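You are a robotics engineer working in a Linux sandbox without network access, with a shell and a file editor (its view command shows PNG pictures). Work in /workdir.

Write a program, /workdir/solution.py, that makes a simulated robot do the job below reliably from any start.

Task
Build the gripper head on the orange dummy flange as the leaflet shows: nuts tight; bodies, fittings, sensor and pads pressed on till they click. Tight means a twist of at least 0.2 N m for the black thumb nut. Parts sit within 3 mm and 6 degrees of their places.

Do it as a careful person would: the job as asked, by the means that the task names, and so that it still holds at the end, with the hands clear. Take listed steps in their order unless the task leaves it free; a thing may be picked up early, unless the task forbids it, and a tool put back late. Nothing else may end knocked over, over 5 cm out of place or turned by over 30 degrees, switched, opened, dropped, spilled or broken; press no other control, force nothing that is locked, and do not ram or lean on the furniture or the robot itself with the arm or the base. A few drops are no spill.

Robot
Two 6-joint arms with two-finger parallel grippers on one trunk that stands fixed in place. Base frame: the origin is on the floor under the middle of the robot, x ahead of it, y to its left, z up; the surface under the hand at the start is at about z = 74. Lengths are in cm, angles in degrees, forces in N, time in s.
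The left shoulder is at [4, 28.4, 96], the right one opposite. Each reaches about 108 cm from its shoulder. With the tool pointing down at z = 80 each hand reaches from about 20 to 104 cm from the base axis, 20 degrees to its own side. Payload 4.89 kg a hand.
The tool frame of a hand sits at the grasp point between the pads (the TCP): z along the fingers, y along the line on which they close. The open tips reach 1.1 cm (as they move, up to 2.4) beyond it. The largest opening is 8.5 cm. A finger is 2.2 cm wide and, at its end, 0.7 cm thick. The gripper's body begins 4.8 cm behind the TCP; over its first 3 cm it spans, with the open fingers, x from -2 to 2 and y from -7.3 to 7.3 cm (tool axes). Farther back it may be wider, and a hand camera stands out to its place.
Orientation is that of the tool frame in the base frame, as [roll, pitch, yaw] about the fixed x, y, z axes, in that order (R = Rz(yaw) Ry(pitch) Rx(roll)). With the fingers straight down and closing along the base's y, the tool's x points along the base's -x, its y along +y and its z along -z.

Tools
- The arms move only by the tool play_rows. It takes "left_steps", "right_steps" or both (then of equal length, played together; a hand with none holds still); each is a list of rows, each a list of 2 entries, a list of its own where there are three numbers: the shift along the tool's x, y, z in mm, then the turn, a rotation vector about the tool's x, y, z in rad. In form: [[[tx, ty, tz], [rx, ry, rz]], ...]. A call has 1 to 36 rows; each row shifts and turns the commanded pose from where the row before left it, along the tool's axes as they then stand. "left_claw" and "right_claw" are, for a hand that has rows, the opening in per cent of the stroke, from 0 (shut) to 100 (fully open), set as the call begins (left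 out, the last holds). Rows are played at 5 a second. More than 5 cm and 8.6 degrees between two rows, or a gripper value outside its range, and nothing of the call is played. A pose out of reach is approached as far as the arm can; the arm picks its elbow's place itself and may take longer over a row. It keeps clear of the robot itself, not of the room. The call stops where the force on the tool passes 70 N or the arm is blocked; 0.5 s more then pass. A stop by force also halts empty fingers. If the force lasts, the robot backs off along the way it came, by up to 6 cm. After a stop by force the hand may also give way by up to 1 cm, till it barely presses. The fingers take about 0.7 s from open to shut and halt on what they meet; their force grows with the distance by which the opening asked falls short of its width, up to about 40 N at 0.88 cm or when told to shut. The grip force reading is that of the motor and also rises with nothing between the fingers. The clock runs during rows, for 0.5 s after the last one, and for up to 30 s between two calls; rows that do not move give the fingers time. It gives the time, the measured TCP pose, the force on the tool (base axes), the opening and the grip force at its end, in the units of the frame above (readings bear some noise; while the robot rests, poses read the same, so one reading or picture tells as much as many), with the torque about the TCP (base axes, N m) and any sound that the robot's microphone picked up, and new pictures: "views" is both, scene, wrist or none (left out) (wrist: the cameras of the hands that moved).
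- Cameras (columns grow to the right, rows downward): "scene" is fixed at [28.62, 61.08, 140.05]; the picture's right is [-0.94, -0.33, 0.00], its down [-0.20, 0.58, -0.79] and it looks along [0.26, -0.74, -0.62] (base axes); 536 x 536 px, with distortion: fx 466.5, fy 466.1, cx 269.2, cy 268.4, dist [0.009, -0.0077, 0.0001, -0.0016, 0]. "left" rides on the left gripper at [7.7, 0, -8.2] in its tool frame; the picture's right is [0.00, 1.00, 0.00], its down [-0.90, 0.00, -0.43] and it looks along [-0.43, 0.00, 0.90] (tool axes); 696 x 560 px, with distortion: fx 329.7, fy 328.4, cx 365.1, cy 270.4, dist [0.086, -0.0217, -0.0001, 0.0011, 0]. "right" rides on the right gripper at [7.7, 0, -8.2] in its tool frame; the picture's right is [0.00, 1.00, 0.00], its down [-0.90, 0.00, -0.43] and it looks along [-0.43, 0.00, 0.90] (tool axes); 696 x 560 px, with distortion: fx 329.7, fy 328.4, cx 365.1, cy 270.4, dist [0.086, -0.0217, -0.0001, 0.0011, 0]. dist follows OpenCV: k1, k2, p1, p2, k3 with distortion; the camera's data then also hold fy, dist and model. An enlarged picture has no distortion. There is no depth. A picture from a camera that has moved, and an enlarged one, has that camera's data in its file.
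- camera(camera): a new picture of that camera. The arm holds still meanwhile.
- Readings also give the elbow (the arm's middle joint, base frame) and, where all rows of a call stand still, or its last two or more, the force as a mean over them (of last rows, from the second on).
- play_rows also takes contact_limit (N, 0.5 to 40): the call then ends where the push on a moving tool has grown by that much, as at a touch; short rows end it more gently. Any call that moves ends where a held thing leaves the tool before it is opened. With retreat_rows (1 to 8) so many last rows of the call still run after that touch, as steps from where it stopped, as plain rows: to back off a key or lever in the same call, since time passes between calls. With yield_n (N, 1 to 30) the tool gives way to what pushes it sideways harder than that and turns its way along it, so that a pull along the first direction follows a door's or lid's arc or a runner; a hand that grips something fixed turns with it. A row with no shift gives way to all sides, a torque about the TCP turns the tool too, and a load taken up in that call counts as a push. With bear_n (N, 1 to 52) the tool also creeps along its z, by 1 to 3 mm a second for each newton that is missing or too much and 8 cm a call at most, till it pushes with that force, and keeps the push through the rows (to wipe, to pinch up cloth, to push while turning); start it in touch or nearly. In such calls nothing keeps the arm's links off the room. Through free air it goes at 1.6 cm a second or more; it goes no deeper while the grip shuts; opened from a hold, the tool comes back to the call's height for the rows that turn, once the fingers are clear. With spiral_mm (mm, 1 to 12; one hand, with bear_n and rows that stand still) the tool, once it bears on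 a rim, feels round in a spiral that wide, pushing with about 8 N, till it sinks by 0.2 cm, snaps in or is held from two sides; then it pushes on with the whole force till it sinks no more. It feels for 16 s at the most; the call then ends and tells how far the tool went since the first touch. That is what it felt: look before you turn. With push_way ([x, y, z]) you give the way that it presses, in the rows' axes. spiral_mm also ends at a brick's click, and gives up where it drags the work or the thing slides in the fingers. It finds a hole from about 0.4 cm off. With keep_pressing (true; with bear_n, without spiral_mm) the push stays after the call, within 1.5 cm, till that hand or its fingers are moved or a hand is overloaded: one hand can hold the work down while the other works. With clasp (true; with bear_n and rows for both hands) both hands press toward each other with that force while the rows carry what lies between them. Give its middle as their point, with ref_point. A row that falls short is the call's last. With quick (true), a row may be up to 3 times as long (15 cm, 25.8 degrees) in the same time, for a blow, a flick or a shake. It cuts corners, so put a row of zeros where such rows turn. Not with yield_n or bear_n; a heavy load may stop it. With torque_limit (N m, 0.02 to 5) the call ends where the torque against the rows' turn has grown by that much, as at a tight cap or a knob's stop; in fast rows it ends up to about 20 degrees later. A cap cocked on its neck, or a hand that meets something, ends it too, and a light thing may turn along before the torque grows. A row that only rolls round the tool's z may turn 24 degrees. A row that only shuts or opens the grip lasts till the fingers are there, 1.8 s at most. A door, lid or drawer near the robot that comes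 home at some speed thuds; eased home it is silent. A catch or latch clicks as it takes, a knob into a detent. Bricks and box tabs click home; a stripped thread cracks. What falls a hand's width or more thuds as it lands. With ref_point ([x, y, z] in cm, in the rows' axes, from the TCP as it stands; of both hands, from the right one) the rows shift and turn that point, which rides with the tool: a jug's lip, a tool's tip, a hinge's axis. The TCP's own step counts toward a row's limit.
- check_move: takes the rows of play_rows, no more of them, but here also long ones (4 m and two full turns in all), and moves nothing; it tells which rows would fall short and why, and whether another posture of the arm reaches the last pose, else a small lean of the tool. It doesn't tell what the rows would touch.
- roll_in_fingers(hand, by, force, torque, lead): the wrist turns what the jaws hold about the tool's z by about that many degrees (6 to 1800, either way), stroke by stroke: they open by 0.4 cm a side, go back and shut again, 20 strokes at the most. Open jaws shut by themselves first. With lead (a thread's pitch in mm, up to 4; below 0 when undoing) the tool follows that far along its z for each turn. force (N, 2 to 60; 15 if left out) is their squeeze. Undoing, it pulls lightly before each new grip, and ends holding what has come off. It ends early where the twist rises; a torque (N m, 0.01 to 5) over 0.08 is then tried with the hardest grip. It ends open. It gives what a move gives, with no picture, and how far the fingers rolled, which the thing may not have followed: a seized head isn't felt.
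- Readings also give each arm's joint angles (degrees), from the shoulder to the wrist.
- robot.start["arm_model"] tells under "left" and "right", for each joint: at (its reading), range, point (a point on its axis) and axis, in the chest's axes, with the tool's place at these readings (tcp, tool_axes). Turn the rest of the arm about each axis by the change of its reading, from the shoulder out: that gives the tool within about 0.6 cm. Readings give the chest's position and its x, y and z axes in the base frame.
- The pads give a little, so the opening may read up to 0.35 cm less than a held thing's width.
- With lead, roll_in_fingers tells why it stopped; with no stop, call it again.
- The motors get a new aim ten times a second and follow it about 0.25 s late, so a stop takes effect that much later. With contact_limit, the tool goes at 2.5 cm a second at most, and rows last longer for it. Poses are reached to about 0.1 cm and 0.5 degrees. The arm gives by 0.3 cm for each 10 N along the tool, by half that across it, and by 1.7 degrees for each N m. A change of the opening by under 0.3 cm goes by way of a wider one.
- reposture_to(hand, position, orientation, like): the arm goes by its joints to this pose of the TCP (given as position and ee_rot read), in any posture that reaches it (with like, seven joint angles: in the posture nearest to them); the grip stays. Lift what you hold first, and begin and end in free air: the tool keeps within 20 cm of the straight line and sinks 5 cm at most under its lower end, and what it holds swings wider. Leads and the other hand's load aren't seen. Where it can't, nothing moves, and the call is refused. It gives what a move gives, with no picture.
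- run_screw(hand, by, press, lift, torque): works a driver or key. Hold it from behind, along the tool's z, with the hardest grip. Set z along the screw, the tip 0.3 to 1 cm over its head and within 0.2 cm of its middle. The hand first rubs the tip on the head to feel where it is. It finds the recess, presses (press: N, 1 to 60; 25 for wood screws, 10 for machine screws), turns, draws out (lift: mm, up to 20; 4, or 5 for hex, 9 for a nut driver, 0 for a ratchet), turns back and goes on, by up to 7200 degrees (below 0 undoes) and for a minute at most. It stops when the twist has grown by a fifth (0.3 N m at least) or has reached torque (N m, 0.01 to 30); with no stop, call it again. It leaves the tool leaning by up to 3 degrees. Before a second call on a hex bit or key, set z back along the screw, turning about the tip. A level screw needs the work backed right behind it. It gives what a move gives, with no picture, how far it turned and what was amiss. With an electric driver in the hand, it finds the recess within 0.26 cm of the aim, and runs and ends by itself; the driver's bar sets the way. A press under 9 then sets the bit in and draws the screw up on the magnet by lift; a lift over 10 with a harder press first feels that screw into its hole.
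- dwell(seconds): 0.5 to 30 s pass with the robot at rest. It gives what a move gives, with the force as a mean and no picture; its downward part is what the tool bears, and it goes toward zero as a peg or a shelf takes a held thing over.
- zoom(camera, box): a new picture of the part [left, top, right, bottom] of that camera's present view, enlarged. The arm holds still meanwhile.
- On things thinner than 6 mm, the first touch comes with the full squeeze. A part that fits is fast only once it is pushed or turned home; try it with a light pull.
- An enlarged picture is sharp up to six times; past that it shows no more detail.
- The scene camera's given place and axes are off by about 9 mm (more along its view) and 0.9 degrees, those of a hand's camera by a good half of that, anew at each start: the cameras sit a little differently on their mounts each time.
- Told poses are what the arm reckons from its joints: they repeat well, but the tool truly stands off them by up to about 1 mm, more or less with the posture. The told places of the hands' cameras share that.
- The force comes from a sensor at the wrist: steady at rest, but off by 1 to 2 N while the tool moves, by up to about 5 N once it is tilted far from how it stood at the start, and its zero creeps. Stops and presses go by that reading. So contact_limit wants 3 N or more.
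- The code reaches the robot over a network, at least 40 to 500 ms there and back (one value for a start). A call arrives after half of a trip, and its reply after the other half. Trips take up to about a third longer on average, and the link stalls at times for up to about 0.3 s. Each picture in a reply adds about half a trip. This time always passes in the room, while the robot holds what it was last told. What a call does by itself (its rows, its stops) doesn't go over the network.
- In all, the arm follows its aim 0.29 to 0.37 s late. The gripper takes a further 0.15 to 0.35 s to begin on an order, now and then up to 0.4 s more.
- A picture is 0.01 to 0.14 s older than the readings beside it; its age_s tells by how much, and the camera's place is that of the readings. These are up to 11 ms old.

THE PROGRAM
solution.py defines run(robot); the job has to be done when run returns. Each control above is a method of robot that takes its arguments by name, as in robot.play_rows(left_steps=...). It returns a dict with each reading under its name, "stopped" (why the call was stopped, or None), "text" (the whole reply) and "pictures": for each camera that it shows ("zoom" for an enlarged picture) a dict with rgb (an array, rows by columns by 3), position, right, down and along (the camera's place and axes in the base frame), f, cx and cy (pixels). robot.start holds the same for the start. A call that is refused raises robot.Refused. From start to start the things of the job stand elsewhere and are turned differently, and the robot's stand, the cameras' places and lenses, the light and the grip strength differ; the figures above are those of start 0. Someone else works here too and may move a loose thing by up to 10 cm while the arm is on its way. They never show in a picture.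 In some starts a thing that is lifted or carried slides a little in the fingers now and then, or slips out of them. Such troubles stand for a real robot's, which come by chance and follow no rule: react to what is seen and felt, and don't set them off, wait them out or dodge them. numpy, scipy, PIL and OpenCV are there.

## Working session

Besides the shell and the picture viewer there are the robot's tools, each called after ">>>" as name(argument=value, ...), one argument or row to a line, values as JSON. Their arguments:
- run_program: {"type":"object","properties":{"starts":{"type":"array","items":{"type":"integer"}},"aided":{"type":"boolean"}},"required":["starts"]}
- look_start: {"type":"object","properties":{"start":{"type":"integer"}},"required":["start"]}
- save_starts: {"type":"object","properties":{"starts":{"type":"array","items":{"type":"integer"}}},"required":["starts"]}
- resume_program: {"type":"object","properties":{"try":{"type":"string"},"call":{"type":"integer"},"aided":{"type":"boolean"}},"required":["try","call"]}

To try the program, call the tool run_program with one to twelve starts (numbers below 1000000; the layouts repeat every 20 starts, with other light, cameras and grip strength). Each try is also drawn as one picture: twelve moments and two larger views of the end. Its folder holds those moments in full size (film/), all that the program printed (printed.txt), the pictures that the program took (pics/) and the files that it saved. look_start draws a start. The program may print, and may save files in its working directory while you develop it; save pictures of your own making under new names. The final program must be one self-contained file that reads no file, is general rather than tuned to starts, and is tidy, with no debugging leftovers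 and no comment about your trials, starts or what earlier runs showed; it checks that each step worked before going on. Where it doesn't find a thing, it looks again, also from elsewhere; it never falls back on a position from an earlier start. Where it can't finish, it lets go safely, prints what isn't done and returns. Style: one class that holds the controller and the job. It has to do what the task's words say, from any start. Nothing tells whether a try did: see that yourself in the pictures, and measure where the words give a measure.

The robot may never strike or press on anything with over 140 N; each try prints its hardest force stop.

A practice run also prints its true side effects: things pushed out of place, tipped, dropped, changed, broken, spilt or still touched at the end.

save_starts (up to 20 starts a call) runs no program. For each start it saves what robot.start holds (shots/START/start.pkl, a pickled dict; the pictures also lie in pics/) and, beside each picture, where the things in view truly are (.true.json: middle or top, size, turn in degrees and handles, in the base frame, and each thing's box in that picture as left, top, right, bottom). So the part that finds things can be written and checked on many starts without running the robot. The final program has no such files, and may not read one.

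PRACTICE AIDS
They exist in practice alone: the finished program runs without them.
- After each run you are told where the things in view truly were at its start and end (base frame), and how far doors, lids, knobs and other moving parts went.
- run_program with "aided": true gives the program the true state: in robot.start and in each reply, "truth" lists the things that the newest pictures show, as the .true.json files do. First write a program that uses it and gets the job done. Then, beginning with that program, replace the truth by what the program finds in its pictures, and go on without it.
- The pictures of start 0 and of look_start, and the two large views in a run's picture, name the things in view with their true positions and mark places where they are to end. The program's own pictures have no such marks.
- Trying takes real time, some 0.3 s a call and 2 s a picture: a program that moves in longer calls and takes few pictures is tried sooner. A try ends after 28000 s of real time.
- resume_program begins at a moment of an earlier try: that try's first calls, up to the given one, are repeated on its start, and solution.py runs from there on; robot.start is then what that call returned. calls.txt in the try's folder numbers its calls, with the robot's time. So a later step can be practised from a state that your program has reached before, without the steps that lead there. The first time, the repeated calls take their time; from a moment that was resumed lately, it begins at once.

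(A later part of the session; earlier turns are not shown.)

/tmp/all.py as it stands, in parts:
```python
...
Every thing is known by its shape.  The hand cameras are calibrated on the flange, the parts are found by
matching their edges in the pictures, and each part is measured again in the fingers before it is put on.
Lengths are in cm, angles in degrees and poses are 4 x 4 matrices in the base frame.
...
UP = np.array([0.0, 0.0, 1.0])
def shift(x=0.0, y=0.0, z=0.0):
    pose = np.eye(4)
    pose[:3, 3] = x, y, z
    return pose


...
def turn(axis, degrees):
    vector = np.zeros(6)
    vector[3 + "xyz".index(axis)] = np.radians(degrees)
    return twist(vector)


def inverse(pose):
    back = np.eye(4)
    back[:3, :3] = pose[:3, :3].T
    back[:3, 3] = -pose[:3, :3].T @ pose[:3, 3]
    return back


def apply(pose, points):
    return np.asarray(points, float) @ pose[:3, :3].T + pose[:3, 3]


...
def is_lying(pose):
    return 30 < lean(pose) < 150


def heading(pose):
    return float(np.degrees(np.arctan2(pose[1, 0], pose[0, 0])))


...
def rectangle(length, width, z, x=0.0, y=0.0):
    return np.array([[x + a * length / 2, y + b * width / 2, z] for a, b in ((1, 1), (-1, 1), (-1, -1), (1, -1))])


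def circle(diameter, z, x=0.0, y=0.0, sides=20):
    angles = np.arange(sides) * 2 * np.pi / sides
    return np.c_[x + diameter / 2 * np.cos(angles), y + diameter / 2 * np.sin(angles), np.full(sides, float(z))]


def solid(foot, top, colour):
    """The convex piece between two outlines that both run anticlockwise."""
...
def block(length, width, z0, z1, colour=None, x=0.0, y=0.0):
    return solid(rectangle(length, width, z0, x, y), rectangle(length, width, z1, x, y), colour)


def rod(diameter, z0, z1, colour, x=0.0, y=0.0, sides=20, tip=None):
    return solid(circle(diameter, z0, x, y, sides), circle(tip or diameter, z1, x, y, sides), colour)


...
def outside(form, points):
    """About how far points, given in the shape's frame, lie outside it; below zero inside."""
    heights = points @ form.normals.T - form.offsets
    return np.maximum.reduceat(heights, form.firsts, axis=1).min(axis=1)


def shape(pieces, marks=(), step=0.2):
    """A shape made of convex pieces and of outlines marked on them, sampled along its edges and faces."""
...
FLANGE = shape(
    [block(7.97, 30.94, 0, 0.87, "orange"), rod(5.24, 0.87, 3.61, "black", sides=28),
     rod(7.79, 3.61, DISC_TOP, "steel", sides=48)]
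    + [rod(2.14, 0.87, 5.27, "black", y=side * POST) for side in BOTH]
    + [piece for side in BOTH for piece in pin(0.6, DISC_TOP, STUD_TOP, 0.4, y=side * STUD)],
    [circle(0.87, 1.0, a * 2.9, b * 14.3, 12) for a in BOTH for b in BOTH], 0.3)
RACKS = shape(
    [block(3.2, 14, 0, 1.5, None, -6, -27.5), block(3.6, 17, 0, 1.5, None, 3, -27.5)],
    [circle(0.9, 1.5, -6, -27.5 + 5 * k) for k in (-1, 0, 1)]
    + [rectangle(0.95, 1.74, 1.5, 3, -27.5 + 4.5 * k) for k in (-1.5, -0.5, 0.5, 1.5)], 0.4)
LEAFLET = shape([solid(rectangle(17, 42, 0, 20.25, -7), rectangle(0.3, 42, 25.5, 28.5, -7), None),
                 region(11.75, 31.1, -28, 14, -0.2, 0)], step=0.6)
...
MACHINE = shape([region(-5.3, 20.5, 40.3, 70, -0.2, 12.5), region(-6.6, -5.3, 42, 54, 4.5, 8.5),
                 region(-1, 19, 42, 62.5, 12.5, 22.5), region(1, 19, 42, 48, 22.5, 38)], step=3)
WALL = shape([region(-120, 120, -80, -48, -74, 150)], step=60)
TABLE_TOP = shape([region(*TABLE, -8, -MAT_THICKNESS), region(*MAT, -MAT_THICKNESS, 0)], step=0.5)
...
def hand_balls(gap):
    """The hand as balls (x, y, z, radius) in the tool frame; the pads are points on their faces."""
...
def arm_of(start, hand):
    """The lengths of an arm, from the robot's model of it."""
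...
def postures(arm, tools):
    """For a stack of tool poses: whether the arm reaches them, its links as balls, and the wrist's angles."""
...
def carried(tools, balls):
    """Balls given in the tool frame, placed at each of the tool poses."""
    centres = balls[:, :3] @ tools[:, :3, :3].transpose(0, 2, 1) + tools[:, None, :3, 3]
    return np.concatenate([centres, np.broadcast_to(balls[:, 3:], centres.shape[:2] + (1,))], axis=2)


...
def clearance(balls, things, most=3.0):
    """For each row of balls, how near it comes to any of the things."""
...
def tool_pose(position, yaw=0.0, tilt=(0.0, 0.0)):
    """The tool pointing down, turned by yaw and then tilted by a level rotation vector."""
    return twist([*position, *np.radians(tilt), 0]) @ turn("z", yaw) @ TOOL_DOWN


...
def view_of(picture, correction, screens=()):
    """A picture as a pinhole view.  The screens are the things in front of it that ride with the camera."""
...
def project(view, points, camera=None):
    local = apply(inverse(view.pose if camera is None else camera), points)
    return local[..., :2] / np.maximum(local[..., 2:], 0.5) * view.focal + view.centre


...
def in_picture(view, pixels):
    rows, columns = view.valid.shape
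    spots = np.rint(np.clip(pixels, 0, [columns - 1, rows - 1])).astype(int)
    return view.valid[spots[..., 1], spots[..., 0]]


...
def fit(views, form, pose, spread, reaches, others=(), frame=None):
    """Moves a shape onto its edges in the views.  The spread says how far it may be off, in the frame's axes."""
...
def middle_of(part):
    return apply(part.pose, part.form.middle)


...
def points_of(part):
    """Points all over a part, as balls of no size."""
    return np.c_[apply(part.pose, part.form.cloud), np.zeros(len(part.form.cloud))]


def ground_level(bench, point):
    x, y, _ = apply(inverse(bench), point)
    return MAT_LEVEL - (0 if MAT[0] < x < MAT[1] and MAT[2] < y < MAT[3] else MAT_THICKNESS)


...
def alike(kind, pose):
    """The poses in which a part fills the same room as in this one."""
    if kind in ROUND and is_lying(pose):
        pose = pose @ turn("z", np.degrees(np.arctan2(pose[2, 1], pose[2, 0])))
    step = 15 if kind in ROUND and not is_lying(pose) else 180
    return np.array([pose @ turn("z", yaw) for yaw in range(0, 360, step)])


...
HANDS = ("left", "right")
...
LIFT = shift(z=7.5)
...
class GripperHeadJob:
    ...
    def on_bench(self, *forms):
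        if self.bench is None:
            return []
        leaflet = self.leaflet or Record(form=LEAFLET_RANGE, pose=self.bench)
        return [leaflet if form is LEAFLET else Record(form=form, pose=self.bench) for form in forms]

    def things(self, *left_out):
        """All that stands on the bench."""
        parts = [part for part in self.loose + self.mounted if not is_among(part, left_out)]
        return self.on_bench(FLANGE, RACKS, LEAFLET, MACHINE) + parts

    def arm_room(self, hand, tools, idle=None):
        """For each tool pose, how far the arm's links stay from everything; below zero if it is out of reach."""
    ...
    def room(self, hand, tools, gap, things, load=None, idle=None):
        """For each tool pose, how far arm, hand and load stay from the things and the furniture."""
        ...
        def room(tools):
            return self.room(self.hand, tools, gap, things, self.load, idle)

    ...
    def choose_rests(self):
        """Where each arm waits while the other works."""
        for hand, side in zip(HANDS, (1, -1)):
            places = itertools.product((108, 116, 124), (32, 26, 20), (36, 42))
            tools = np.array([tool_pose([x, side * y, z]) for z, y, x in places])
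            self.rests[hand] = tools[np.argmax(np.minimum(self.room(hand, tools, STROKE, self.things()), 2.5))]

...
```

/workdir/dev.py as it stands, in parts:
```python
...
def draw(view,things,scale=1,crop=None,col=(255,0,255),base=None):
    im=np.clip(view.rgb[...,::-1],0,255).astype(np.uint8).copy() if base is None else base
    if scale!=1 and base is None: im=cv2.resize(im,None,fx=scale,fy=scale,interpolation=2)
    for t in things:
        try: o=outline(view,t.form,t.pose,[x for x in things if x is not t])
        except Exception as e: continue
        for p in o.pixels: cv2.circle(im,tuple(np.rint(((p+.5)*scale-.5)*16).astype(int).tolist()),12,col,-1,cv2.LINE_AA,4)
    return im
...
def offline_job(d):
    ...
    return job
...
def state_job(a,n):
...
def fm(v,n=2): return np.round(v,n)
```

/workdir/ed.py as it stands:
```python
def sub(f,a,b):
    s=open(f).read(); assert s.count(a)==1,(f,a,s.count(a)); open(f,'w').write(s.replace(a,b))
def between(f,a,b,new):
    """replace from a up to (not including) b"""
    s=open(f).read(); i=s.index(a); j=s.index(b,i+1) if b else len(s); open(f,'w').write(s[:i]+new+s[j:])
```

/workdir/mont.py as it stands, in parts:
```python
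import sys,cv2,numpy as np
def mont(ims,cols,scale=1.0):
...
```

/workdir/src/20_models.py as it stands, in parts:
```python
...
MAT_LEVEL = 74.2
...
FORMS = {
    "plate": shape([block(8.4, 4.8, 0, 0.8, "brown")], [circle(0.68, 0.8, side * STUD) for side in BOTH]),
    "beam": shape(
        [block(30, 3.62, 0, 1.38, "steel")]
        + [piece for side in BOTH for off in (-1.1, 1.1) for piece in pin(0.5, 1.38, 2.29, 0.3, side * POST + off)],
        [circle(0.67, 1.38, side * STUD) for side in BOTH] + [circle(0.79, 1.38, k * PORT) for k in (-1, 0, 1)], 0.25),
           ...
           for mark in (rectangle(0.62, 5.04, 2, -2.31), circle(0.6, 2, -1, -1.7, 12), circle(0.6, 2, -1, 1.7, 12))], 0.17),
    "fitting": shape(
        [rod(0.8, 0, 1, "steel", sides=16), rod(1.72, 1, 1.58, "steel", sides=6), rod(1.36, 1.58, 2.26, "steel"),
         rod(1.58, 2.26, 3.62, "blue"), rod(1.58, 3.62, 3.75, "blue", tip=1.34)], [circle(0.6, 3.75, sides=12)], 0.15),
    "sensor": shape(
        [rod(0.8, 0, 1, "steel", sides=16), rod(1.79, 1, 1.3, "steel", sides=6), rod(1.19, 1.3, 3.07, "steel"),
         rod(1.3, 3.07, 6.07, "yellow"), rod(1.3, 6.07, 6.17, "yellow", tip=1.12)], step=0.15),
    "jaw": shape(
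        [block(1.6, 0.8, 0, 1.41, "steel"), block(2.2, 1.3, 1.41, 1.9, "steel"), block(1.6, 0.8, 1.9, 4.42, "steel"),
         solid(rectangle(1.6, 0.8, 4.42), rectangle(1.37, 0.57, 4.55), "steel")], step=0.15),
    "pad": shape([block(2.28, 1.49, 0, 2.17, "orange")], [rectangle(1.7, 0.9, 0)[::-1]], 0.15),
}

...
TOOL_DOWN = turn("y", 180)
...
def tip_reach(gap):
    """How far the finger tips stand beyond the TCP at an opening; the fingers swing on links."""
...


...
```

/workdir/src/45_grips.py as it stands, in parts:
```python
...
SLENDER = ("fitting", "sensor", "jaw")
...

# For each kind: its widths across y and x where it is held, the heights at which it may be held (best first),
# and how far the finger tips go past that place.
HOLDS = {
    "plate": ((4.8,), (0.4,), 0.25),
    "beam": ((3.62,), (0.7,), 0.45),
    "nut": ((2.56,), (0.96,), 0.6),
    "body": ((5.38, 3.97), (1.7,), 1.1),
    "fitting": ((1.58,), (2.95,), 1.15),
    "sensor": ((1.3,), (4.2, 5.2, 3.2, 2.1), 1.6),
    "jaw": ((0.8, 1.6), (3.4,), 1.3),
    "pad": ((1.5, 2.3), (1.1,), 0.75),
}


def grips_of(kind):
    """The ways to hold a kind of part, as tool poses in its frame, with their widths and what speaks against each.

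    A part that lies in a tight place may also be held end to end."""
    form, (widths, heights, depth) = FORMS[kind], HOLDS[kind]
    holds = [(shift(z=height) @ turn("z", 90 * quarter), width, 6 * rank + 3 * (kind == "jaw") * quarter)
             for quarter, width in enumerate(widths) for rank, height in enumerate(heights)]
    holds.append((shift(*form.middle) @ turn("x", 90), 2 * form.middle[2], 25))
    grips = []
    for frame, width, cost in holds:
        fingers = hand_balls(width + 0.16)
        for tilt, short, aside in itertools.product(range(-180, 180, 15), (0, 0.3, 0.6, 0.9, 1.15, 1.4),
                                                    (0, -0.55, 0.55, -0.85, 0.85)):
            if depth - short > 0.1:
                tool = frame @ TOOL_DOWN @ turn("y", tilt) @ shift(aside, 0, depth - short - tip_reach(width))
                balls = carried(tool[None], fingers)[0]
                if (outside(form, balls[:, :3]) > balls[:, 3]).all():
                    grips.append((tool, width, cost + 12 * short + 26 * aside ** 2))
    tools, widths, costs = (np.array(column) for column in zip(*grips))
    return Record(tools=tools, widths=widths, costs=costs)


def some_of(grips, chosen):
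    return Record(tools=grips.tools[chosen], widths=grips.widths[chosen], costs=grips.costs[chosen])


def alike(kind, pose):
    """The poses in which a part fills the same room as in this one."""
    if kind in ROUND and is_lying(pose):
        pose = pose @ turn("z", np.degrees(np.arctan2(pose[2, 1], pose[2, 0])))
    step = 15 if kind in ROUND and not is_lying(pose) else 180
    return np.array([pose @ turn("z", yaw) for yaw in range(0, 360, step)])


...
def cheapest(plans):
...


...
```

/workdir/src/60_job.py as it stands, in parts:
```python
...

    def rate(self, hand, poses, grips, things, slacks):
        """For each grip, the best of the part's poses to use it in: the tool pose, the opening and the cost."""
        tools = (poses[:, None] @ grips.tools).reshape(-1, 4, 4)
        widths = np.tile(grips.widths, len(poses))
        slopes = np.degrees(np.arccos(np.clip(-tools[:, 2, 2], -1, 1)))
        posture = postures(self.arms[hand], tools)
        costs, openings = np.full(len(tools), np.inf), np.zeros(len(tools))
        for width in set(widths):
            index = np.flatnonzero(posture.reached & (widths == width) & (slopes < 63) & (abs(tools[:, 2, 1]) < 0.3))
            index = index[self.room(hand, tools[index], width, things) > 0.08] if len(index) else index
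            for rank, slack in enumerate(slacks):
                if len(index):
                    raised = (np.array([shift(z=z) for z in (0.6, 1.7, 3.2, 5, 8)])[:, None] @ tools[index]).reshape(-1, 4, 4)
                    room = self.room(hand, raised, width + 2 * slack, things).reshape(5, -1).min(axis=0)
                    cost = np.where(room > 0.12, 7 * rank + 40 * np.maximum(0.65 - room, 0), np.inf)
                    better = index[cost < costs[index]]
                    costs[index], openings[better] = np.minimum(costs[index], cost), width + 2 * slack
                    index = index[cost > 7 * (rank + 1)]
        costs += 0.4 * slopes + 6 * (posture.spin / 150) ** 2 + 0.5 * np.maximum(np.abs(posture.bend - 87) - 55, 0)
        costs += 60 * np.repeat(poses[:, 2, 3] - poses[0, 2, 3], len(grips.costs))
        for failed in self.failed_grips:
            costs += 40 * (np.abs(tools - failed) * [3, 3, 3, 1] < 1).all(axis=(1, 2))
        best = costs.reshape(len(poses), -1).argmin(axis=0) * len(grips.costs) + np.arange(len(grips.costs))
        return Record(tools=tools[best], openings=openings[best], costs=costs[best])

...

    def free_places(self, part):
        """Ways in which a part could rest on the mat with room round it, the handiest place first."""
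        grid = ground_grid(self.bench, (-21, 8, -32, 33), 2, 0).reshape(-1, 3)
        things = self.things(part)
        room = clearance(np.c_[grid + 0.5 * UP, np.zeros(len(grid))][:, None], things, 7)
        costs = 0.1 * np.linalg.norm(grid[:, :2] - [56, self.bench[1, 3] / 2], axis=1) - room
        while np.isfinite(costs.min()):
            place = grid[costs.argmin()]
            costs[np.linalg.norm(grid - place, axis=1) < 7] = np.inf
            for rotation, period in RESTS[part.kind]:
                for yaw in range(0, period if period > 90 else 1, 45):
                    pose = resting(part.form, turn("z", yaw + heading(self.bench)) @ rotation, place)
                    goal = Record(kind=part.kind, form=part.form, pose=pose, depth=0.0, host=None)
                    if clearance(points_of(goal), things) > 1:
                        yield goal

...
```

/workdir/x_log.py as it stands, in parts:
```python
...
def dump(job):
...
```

View /workdir/v/a.png

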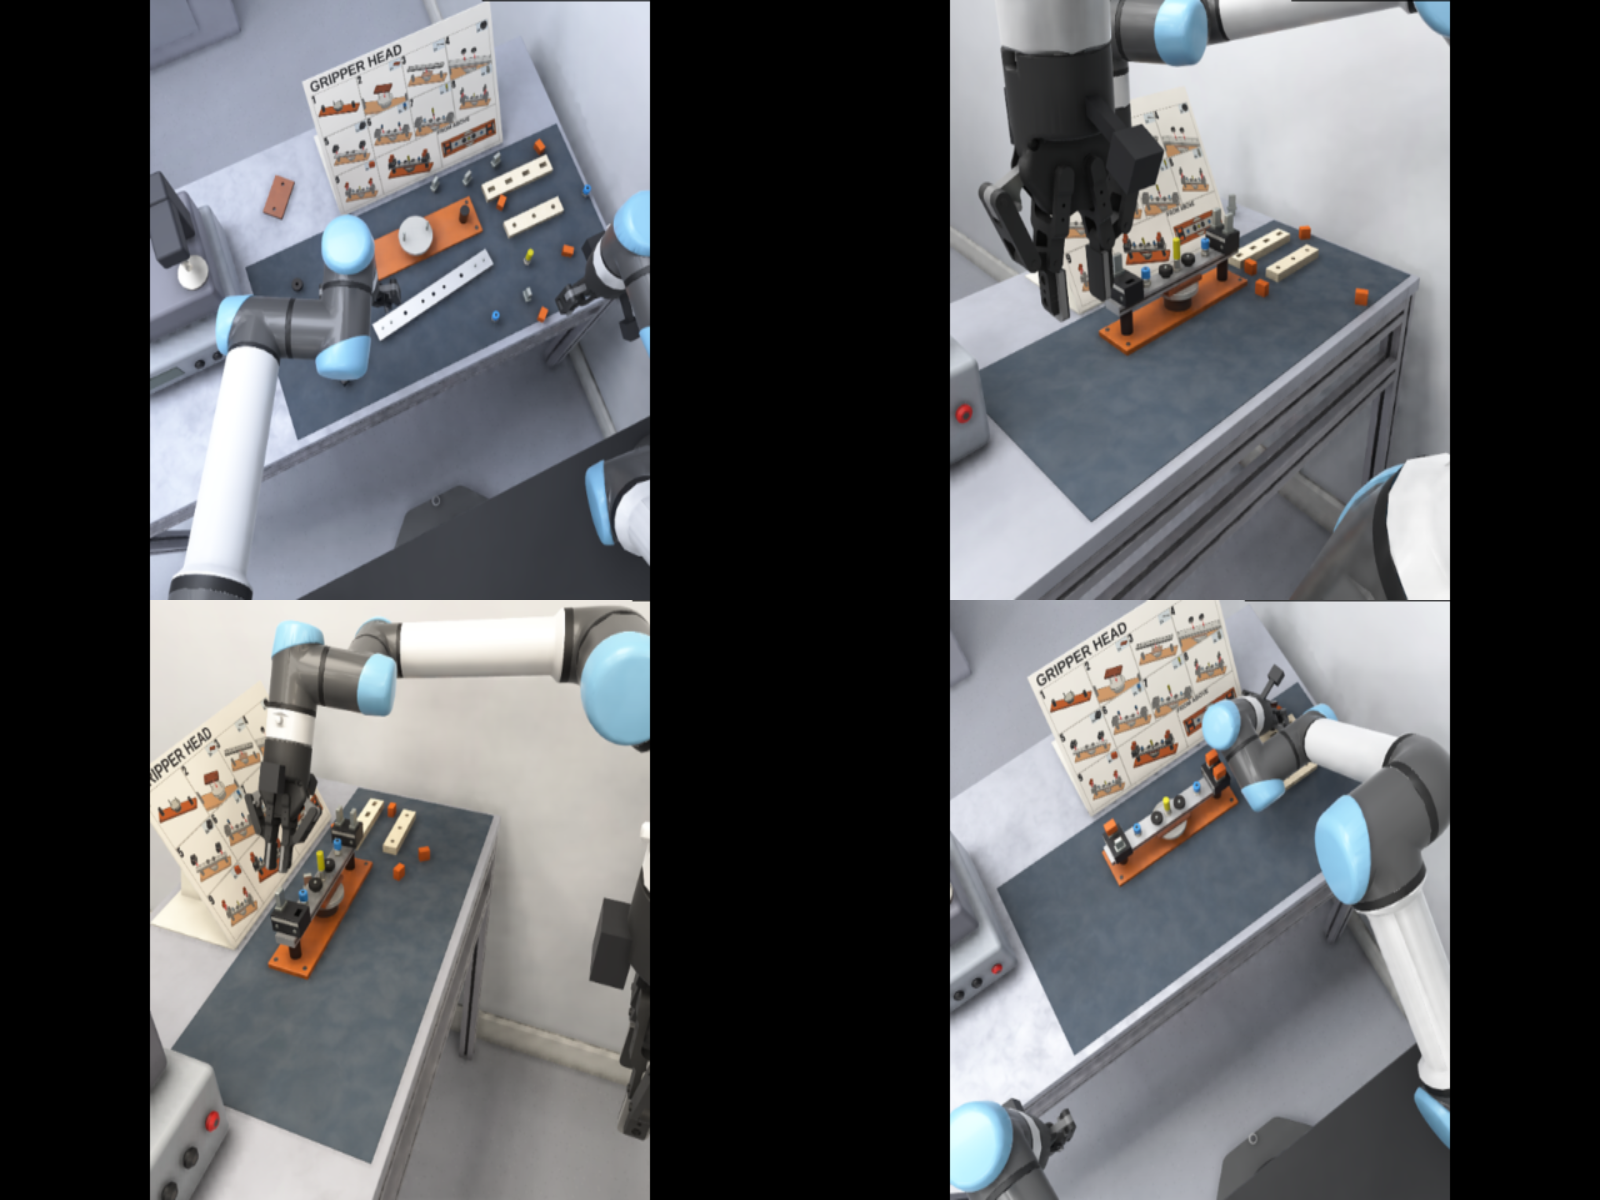

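```bash
cd /workdir; cat > t_why.py <<'EOF'
from dev import *
for a,n,kind in (('014_43',42,'plate'),('014_49',365,'jaw'),('014_51',326,'jaw'),('014_50',398,'pad')):
    job=state_job(a,n); part=[p for p in job.loose if p.kind==kind][0]; B=inverse(job.bench)
    print(a,kind,'bench',fm(job.bench[:2,3],1),round(heading(job.bench)),'part in bench',fm(apply(B,middle_of(part))),round(heading(B@part.pose)),'leaflet',fm((B@job.leaflet.pose)[:3,3]),round(heading(B@job.leaflet.pose),1))
    g=job.grips[kind]; poses=alike(kind,part.pose); things=job.things(part)
    tools=(poses[:,None]@g.tools).reshape(-1,4,4); W=np.tile(g.widths,len(poses)); C=np.tile(g.costs,len(poses)); sl=np.degrees(np.arccos(np.clip(-tools[:,2,2],-1,1)))
    for hand in HANDS:
        po=postures(job.arms[hand],tools); ok=po.reached&(sl<63)&(abs(tools[:,2,1])<.3); res=[]
        for w in set(W):
            i=np.flatnonzero(ok&(W==w))
            if not len(i): continue
            r=np.min([job.room(hand,shift(z=z)@tools[i],w+.5*(z>0),things) for z in (0,.6,1.7,3.2,5,8)],0)
            res+=[(r[k],i[k]) for k in np.argsort(-r)[:1]]
        for r,k in res:
            T=np.array([shift(z=z)@tools[k] for z in (0,.6,1.7,3.2,5,8)]); hb=carried(T,hand_balls(W[k]+.5)); ab=postures(job.arms[hand],T).balls
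            print('  ',hand,'w',W[k],'cost',round(C[k]),'slope',round(sl[k]),'room',round(r,2),'per z',fm(job.room(hand,T,W[k]+.5,things),1),'arm',fm(job.arm_room(hand,T),1),'hand/leaf',fm(clearance(hb,[job.leaflet]).min()),'arm/leaf',fm(clearance(ab,[job.leaflet]).min()),'arm/wall',fm(clearance(ab,job.on_bench(WALL)).min()),'arm/mach',fm(clearance(ab,job.on_bench(MACHINE)).min()))
EOF
python t_why.py
```

```text
014_43 plate bench [ 66.9 -12. ] 0 part in bench [21.52 26.3   0.2 ] 139 leaflet [0.01 0.06 0.25] -0.0
   left w 4.8 cost 19 slope 45 room -4.78 per z [-4.8 -4.2 -4.8 -4.8 -4.8 -4.8] arm [-5.4 -4.8 -5.4 -5.4 -5.4 -5.4] hand/leaf 3.0 arm/leaf 3.0 arm/wall 3.0 arm/mach -4.78
014_49 jaw bench [ 72. -12.] 0 part in bench [ 19.62 -36.78   2.08] 62 leaflet [ 0.18 -0.05 -0.16] 0.2
   right w 0.8 cost 14 slope 15 room -0.51 per z [-0.5 -0.5 -0.5 -0.5 -0.5 -0.5] arm [-1.1 -1.1 -1.1 -1.1 -1.1 -1.1] hand/leaf -0.31 arm/leaf 2.55 arm/wall -0.51 arm/mach 3.0
   right w 1.6 cost 25 slope 30 room -0.1 per z [-0.1 -0.1 -0.1 -0.1 -0.1 -0.1] arm [-0.7 -0.7 -0.7 -0.7 -0.7 -0.7] hand/leaf -0.1 arm/leaf 3.0 arm/wall -0.1 arm/mach 3.0
014_51 jaw bench [ 87.1 -12.1] 0 part in bench [ 5.   -2.9   2.28] 34 leaflet [0.09 0.03 0.24] -0.2
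   left w 1.6 cost 25 slope 45 room -1.52 per z [-1.5 -1.4 -0.8 -0.6 -0.7  0.5] arm [5.4 5.4 5.4 5.4 5.4 5.4] hand/leaf 3.0 arm/leaf 3.0 arm/wall 3.0 arm/mach 3.0
   right w 0.8 cost 7 slope 0 room -0.23 per z [-0.2 -0.2 -0.1  0.1  1.   1.7] arm [5.4 5.4 5.4 5.4 5.4 5.4] hand/leaf 3.0 arm/leaf 3.0 arm/wall 3.0 arm/mach 3.0
   right w 1.6 cost 17 slope 0 room -0.11 per z [-0.2 -0.   0.5  1.1  1.6  2.2] arm [5.4 5.4 5.4 5.4 5.4 5.4] hand/leaf 3.0 arm/leaf 3.0 arm/wall 3.0 arm/mach 3.0
014_50 pad bench [ 76.9 -12. ] 0 part in bench [  6.8  -33.37   1.09] 108 leaflet [-0.02 -0.01  0.41] 0.1
   right w 1.5 cost 19 slope 30 room 0.31 per z [0.2 0.3 0.5 2.  3.  3. ] arm [5.4 5.4 5.4 5.4 5.4 5.4] hand/leaf 3.0 arm/leaf 3.0 arm/wall 3.0 arm/mach 3.0
   right w 2.3 cost 19 slope 30 room -0.1 per z [-0.2  0.3  0.3  0.3  0.3  0.3] arm [-0.3 -0.3 -0.3 -0.3 -0.3 -0.3] hand/leaf 2.28 arm/leaf 3.0 arm/wall 0.28 arm/mach 3.0
```

```bash
cd /workdir; cat > t_a.py <<'EOF'
from dev import *
import matplotlib
EOF
python t_a.py 2>&1 | tail -1; cat > t_a.py <<'EOF'
from dev import *
cal=pickle.load(open('cal.pk','rb')); im=np.full((620,1000,3),255,np.uint8); S=9
px=lambda p:(int(480-p[1]*S),int(330-p[0]*S))
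for f in (FLANGE,RACKS,LEAFLET,MACHINE,TABLE_TOP,WALL):
    for pc in f.pieces: cv2.polylines(im,[np.array([px(p) for p in pc.foot])],True,(150,150,150))
col=dict(plate=(0,0,160),beam=(90,90,90),nut=(0,0,0),body=(160,0,160),fitting=(255,0,0),sensor=(0,160,160),jaw=(0,150,0),pad=(0,120,255))
bs=[]
for d in cal:
    job=offline_job(d); B=inverse(job.bench); s=int(d.split('start')[1])%20; bs.append((s,*np.round(job.bench[:2,3]).tolist(),round(heading(job.bench))))
    for p in job.loose: cv2.putText(im,p.kind[:2]+str(s),px(apply(B,middle_of(p))),0,.35,col[p.kind],1); cv2.circle(im,px(apply(B,middle_of(p))),2,col[p.kind],-1)
print(sorted(bs)); cv2.imwrite('v/a.png',im)
EOF
python t_a.py
```

```text
ModuleNotFoundError: No module named 'matplotlib'
[(0, 62.0, -12.0, 0), (2, 47.0, -12.0, 0), (3, 67.0, -12.0, 0), (5, 72.0, -12.0, 0), (6, 62.0, -12.0, 0), (7, 72.0, -17.0, 0), (8, 62.0, -22.0, 0), (9, 72.0, -12.0, 0), (10, 77.0, -12.0, 0), (11, 87.0, -12.0, 0), (13, 67.0, -12.0, 0), (14, 47.0, -12.0, 0), (15, 62.0, -12.0, 0), (18, 77.0, -17.0, 0)]
```

View /workdir/v/a.png

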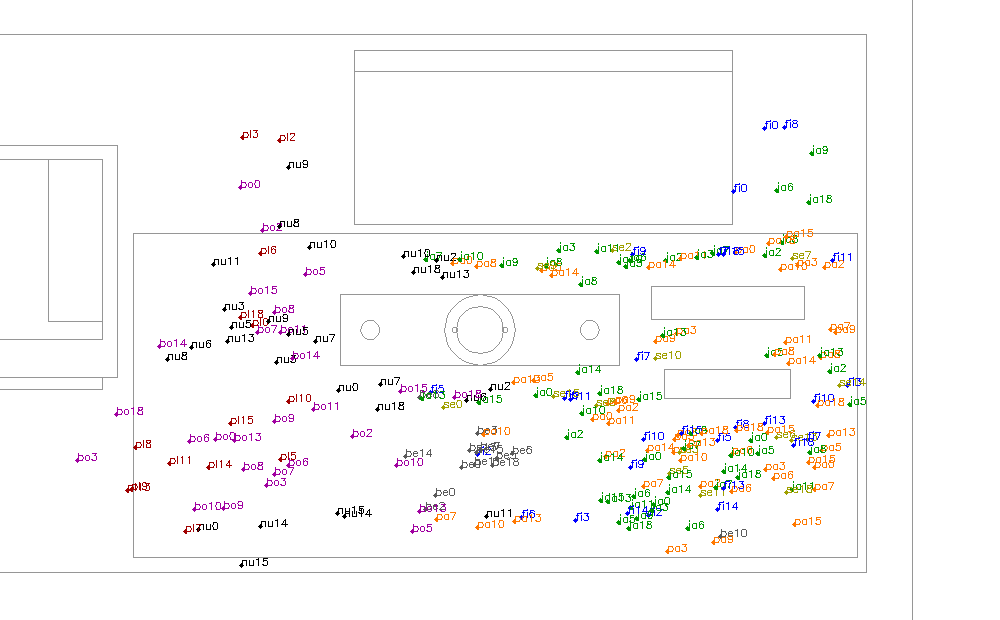

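```bash
cd /workdir; cat > t_a.py <<'EOF'
from dev import *
cal=pickle.load(open('cal.pk','rb')); ims=[]; V=[]
for d in cal:
    s=int(d.split('start')[1])%20; job=offline_job(d); st=job.robot.start
    for cam in ('scene','left'):
        v=view_of(st['pictures'][cam],np.eye(4))
        if in_picture(v,project(v,apply(job.bench,[[8,45,30]])))[0]:
            p=fit([v],FLANGE,job.bench,[3,3,1,1,1,2],(3,1.5,1,.6,.4,.3))
            V.append((s,cam)); im=draw(v,[Record(form=shape(MACHINE.pieces,step=.7),pose=job.bench)],1); c=project(v,apply(job.bench,[8,50,20])).astype(int)
            im=cv2.warpAffine(im,np.float32([[1,0,190-c[0]],[0,1,190-c[1]]]),(380,380)); cv2.putText(im,f'{s} {cam}',(5,20),0,.7,(0,255,255),2); ims.append(im)
print(V); cv2.imwrite('v/a.png',mont(ims[:12],4,1))
EOF
python t_a.py; cat tri.py | head -20
```

```text
[(11, 'scene'), (0, 'scene'), (0, 'left'), (3, 'scene'), (3, 'left'), (6, 'scene'), (8, 'scene'), (9, 'scene')]
import pickle,numpy as np,cv2
def ray(p,u):
    K=np.array([[p['f'],0,p['cx']],[0,p.get('fy',p['f']),p['cy']],[0,0,1]])
    x=cv2.undistortPoints(np.array([[u]],float),K,np.array(p.get('dist',np.zeros(5))))[0,0]
    d=x[0]*p['right']+x[1]*p['down']+p['along']; return np.array(p['position']),d/np.linalg.norm(d)
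def L(n): return pickle.load(open('/workdir/runs/'+n+'.pkl','rb')) if isinstance(n,str) else n
def tri(*obs):
    A=np.zeros((3,3));b=np.zeros(3)
    for n,u in obs:
        o,d=ray(L(n),u); M=np.eye(3)-np.outer(d,d); A+=M; b+=M@o
    return np.linalg.solve(A,b).round(2)
def onz(n,u,z):
    o,d=ray(L(n),u); return (o+d*(z-o[2])/d[2]).round(2)
```

View /workdir/v/a.png

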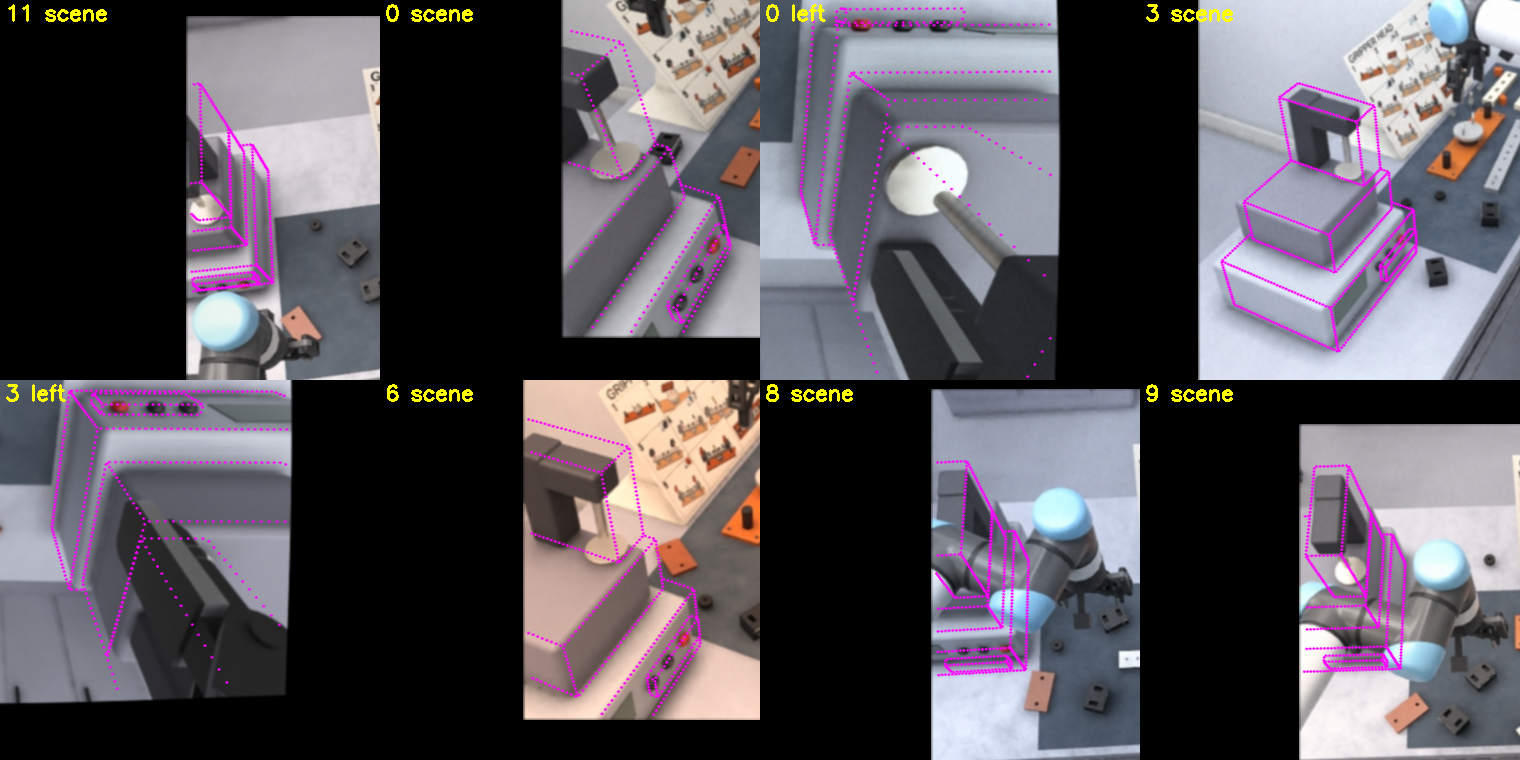

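```bash
cd /workdir; cat > t_a.py <<'EOF'
from dev import *
job=state_job('014_43',42); print(job.arms['right'], job.flanges.keys())
part=[p for p in job.loose if p.kind=='plate'][0]; g=job.grips['plate']; c=middle_of(part)
tools=(alike('plate',part.pose)[:,None]@g.tools).reshape(-1,4,4); sl=np.round(np.degrees(np.arccos(np.clip(-tools[:,2,2],-1,1)))); po=postures(job.arms['right'],tools)
for s in (0,15,30,45,60): print(s,(sl==s).sum(),po.bend[sl==s].max(initial=0),po.reached[sl==s].sum())
for t in (0,5,10,15,20,30):
    T=tool_pose(c+2*UP,0,t*np.array([np.sin(.47),-np.cos(.47)])); print(t,postures(job.arms['right'],np.array([T,LIFT@T])).bend, job.room('right',np.array([T,LIFT@T]),6,job.things(part)))
for s in range(20):
    st=pickle.load(open(f'shots/{s}/start.pkl','rb')); print(s,fm(arm_of(st,'right').base,1),end=' ')
EOF
python t_a.py
```

```text
namespace(base=array([  6.002, -42.011,  96.   ]), upper=np.float64(42.496791722185044), fore=np.float64(39.20418035412518), shoulder=np.float64(13.802030552081195), offset=np.float64(13.395924535836956), hand=np.float64(24.20961999998481), wrist=np.float64(9.999734821895936)) dict_keys(['right', 'left'])
0 10 0.0 0
15 20 0.0 0
30 20 0.0 0
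45 20 0.0 0
60 20 0.0 0
0 [0. 0.] [-8. -8.]
5 [0. 0.] [-8. -8.]
10 [0. 0.] [-8. -8.]
15 [0. 0.] [-8. -8.]
20 [11.592  5.576] [-8. -8.]
30 [33.323 33.268] [-0.595  3.   ]
0 [  6. -42.  96.] 1 [  6. -42.  96.] 2 [  6. -42.  96.] 3 [  6. -42.  96.] 4 [  6. -42.  96.] 5 [  6. -42.  96.] 6 [  6. -42.  96.] 7 [  6. -42.  96.] 8 [  6. -42.  96.] 9 [  6. -42.  96.] 10 [  6. -42.  96.] 11 [  6. -42.  96.] 12 [  6. -42.  96.] 13 [  6. -42.  96.] 14 [  6. -42.  96.] 15 [  6. -42.  96.] 16 [  6. -42.  96.] 17 [  6. -42.  96.] 18 [  6. -42.  96.] 19 [  6. -42.  96.] 
```

```bash
cd /workdir; cp -r src src_014; cat > t_a.py <<'EOF'
from ed import *
f='src/20_models.py'
between(f,'    "fitting": shape(','}\n\nBROAD','''    "fitting": shape(
        [rod(0.8, 0, 1, "steel", sides=16), rod(1.73, 1, 1.58, "steel", sides=6), rod(1.39, 1.58, 2.36, "steel"),
         rod(1.58, 2.36, 3.63, "blue"), rod(1.58, 3.63, 3.76, "blue", tip=1.35)], [circle(0.62, 3.76, sides=12)], 0.15),
    "sensor": shape(
        [rod(0.8, 0, 1, "steel", sides=16), rod(1.84, 1, 1.27, "steel", sides=6), rod(1.19, 1.27, 3.01, "steel"),
         rod(1.32, 3.01, 6.02, "yellow"), rod(1.32, 6.02, 6.12, "yellow", tip=1.12)], step=0.15),
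    "jaw": shape(
        [block(1.6, 0.8, 0, 1.38, "steel"), block(2.19, 1.29, 1.38, 1.9, "steel"), block(1.6, 0.8, 1.9, 4.41, "steel"),
         solid(rectangle(1.6, 0.8, 4.41), rectangle(1.37, 0.57, 4.54), "steel")], step=0.15),
    "pad": shape([block(2.29, 1.49, 0, 2.13, "orange")], [rectangle(1.7, 0.9, 0)[::-1]], 0.15),
''')
f='src/45_grips.py'
between(f,'# For each kind: its widths','def alike','''# For each kind: its widths across y and x where it is held, the heights at which it may be held (best first),
# and how far the finger tips go past that place.
HOLDS = {
    "plate": ((4.8,), (0.4,), 0.25),
    "beam": ((3.62,), (0.7,), 0.45),
    "nut": ((2.56,), (0.96,), 0.6),
    "body": ((5.38, 3.97), (1.7, 2.4), 1.1),
    "fitting": ((1.58,), (2.95,), 1.15),
    "sensor": ((1.3,), (4.2, 5.2, 3.2, 2.1), 1.6),
    "jaw": ((0.8, 1.6), (3.4, 4.0), 1.3),
    "pad": ((1.5, 2.3), (1.1, 1.8), 0.75),
}


def grips_of(kind):
    """The ways to hold a kind of part, as tool poses in its frame, with their widths and what speaks against each.

    A part that lies in a tight place may also be held end to end."""
    form, (widths, heights, depth) = FORMS[kind], HOLDS[kind]
    holds = [(shift(z=height) @ turn("z", 90 * quarter), width, 8 * rank + 3 * (kind == "jaw") * quarter)
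             for quarter, width in enumerate(widths) for rank, height in enumerate(heights)]
    if kind not in ("plate", "beam"):
        holds.append((shift(*form.middle) @ turn("x", 90), 2 * form.middle[2], 25))
    grips = []
    for frame, width, cost in holds:
        fingers = hand_balls(width + 0.16)
        for tilt, short, aside in itertools.product(range(-180, 180, 15), (0, 0.3, 0.6, 0.9, 1.15, 1.4),
                                                    (0, -0.55, 0.55, -0.85, 0.85)):
            if depth - short > 0.1:
                tool = frame @ TOOL_DOWN @ turn("y", tilt) @ shift(aside, 0, depth - short - tip_reach(width))
                balls = carried(tool[None], fingers)[0]
                if (outside(form, balls[:, :3]) > balls[:, 3]).all():
                    grips.append((tool, width, cost + 12 * short + 26 * aside ** 2))
    tools, widths, costs = (np.array(column) for column in zip(*grips))
    return Record(tools=tools, approaches=tools, widths=widths, costs=costs)


def some_of(grips, chosen):
    return Record(**{name: values[chosen] for name, values in vars(grips).items()})


def askew(grips):
    """The grips again, with the hand coming in askew; the part falls into line as the fingers close."""
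    angles = np.array([pair for pair in itertools.product((0, -1, 1), repeat=2) if any(pair)])
    more = some_of(grips, np.tile(np.arange(len(grips.costs)), len(angles)))
    angles = np.repeat(angles, len(grips.costs), axis=0)
    more.costs = more.costs + 15 + 10 * np.abs(angles).sum(axis=1)
    more.approaches = more.tools @ np.array([
        shift(z=tip_reach(width)) @ turn("x", a * min(12, 22 / width)) @ turn("z", 15 * b) @ shift(z=-tip_reach(width))
        for (a, b), width in zip(angles, more.widths)])
    return more


''')
f='src/60_job.py'
between(f,'    def rate','    def free_places','''    def rate(self, hand, poses, offsets, widths, things, slacks):
        """For each tool pose in a part's frame, the best of the part's poses: the tool pose, opening and cost."""
        tools = (poses[:, None] @ offsets).reshape(-1, 4, 4)
        widths = np.tile(widths, len(poses))
        slopes = np.degrees(np.arccos(np.clip(-tools[:, 2, 2], -1, 1)))
        posture = postures(self.arms[hand], tools)
        costs, openings = np.full(len(tools), np.inf), np.zeros(len(tools))
        for width in set(widths):
            index = np.flatnonzero(posture.reached & (widths == width) & (slopes < 63) & (abs(tools[:, 2, 1]) < 0.3))
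            index = index[self.room(hand, tools[index], width, things) > 0.08] if len(index) else index
            for rank, slack in enumerate(slacks):
                if len(index):
                    raised = (np.array([shift(z=z) for z in (0.6, 1.7, 3.2, 5, 8)])[:, None] @ tools[index]).reshape(-1, 4, 4)
                    room = self.room(hand, raised, width + 2 * slack, things).reshape(5, -1).min(axis=0)
                    room = np.minimum(room, clearance(carried(tools[index], hand_balls(width + 2 * slack)), things) + 0.1)
                    cost = 7 * rank + 40 * np.maximum(0.65 - room, 0) + 120 * np.maximum(0.3 - room, 0)
                    cost[room < 0.12] = np.inf
                    better = index[cost < costs[index]]
                    costs[index], openings[better] = np.minimum(costs[index], cost), width + 2 * slack
                    index = index[cost > 7 * (rank + 1)]
        costs += 0.4 * slopes + 6 * (posture.spin / 150) ** 2 + 0.5 * np.maximum(np.abs(posture.bend - 87) - 55, 0)
        costs += 60 * np.repeat(poses[:, 2, 3] - poses[0, 2, 3], len(offsets))
        for failed in self.failed_grips:
            costs += 40 * (np.abs(tools - failed) * [3, 3, 3, 1] < 1).all(axis=(1, 2))
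        best = costs.reshape(len(poses), -1).argmin(axis=0) * len(offsets) + np.arange(len(offsets))
        return Record(tools=tools[best], openings=openings[best], costs=costs[best])

    def rate_taking(self, hand, grips, part, things):
        slacks = (0.9, 0.5, 0.25) if np.allclose(grips.tools, grips.approaches) else (1.1, 0.7)
        return self.rate(hand, alike(part.kind, part.pose), grips.approaches, grips.widths, things, slacks)

    def taking_cost(self, part, things):
        """How much speaks against the best way to take a part up from among the things."""
        grips = some_of(self.grips[part.kind], self.grips[part.kind].costs < 20)
        return min((grips.costs + self.rate_taking(hand, grips, part, things).costs).min() for hand in self.flanges)

    def plan_with(self, hand, grips, part, goal):
        things = self.things(part)
        take = self.rate_taking(hand, grips, part, things)
        usable = np.flatnonzero(np.isfinite(take.costs))
        if not len(usable):
            return None
        grips, take = some_of(grips, usable), some_of(take, usable)
        drops = (0,) if goal.host or part.kind in SLENDER and not is_lying(goal.pose) else (0, 0.25, 0.6, 1.1)
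        poses = np.concatenate([shift(z=drop) @ alike(part.kind, goal.pose) for drop in drops])
        put = self.rate(hand, poses, grips.tools, grips.widths, things, (0.4, 0.2))
        costs = grips.costs + take.costs + 1.5 * put.costs + 4 * (hand != self.hand)
        k = costs.argmin()
        return Record(part=part, goal=goal, hand=hand, cost=costs[k], width=grips.widths[k], grip=inverse(grips.tools[k]),
                      approach=grips.approaches[k], take=take.tools[k], opening=take.openings[k],
                      put=put.tools[k], release=put.openings[k])

    def plan(self, part, goal):
        """The best way to take a part up so that it can be put down in the goal's pose, or None."""
        def best_with(grips):
            return cheapest(self.plan_with(hand, grips, part, goal) for hand in self.flanges)

        grips = self.grips[part.kind]
        best = best_with(some_of(grips, grips.costs < 11))
        if not best or best.cost > 25:
            best = best_with(grips)
        if (not best or best.cost > 60) and self.taking_cost(part, self.things(part)) > 60:
            best = cheapest([best, best_with(askew(some_of(grips, grips.costs < 22)))])
        return best

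''')
EOF
python t_a.py; cat > t_mc.py <<'EOF'
from dev import *
rng=np.random.default_rng(int(sys.argv[1])); job=state_job('014_43',42); out=[]; t0=time.time()
while time.time()-t0<float(sys.argv[2]):
    job.bench=shift(rng.choice([47,62,62,67,72,72,77,87]),rng.choice([-12,-12,-12,-17,-22]),MAT_LEVEL); job.leaflet.pose=job.bench; job.loose=[]; job.mounted=[]; job.rests={}; job.choose_rests()
    for s in job.seats: s.pose=job.bench@s.place
    for _ in range(10):
        kind=rng.choice(['plate']+['nut','body','fitting']*2+['sensor']+['jaw','pad']*4); left=kind in('plate','nut','body')
        p=apply(job.bench,[rng.uniform(-25,23),rng.uniform(-5,45) if left else rng.uniform(-41,8),0]); p[2]=ground_level(job.bench,p)
        if min(np.linalg.norm(p[:2]-a.base[:2]) for a in job.arms.values())>91.5 or p[0]<25: continue
        part=Record(kind=kind,form=FORMS[kind],pose=shift(*p)@turn('z',rng.uniform(0,360)))
        if clearance(points_of(part),job.things())<0.6: continue
        c=job.taking_cost(part,job.things()); c2=c
        if c>60:
            g=job.grips[kind]
            for gg in (g,askew(some_of(g,g.costs<22))): c2=min(c2,*[(gg.costs+job.rate_taking(h,gg,part,job.things()).costs).min() for h in HANDS])
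        out.append((kind,job.bench,part.pose,c,c2))
pickle.dump(out,open(f'/tmp/mc{sys.argv[1]}.pk','wb'))
EOF
cat > t_mc2.py <<'EOF'
from dev import *
out=sum([pickle.load(open(f,'rb')) for f in glob.glob('/tmp/mc?.pk')],[])
im=np.full((620,1000,3),255,np.uint8); S=9; px=lambda p:(int(480-p[1]*S),int(330-p[0]*S))
for f in (FLANGE,RACKS,LEAFLET,MACHINE,TABLE_TOP,WALL):
    for pc in f.pieces: cv2.polylines(im,[np.array([px(p) for p in pc.foot])],True,(150,150,150))
for kind,b,p,c,c2 in out:
    q=px(p[:3,3]-b[:3,3]); col=(0,200,0) if c<60 else (255,0,0) if c2<1e9 else (0,0,255); cv2.circle(im,q,2,col,-1)
    if c>1e9: cv2.putText(im,kind[:2]+str(int(b[0,3])),q,0,.38,col,1)
print(len(out),'hard',sum(o[3]>60 for o in out),'inf',sum(o[3]>1e9 for o in out),'inf with askew',sum(o[4]>1e9 for o in out)); cv2.imwrite('v/a.png',im)
EOF
export OMP_NUM_THREADS=1 OPENBLAS_NUM_THREADS=1; python t_mc.py 1 240 & python t_mc.py 2 240; wait; python t_mc2.py
```

```text
449 hard 12 inf 12 inf with askew 5
```

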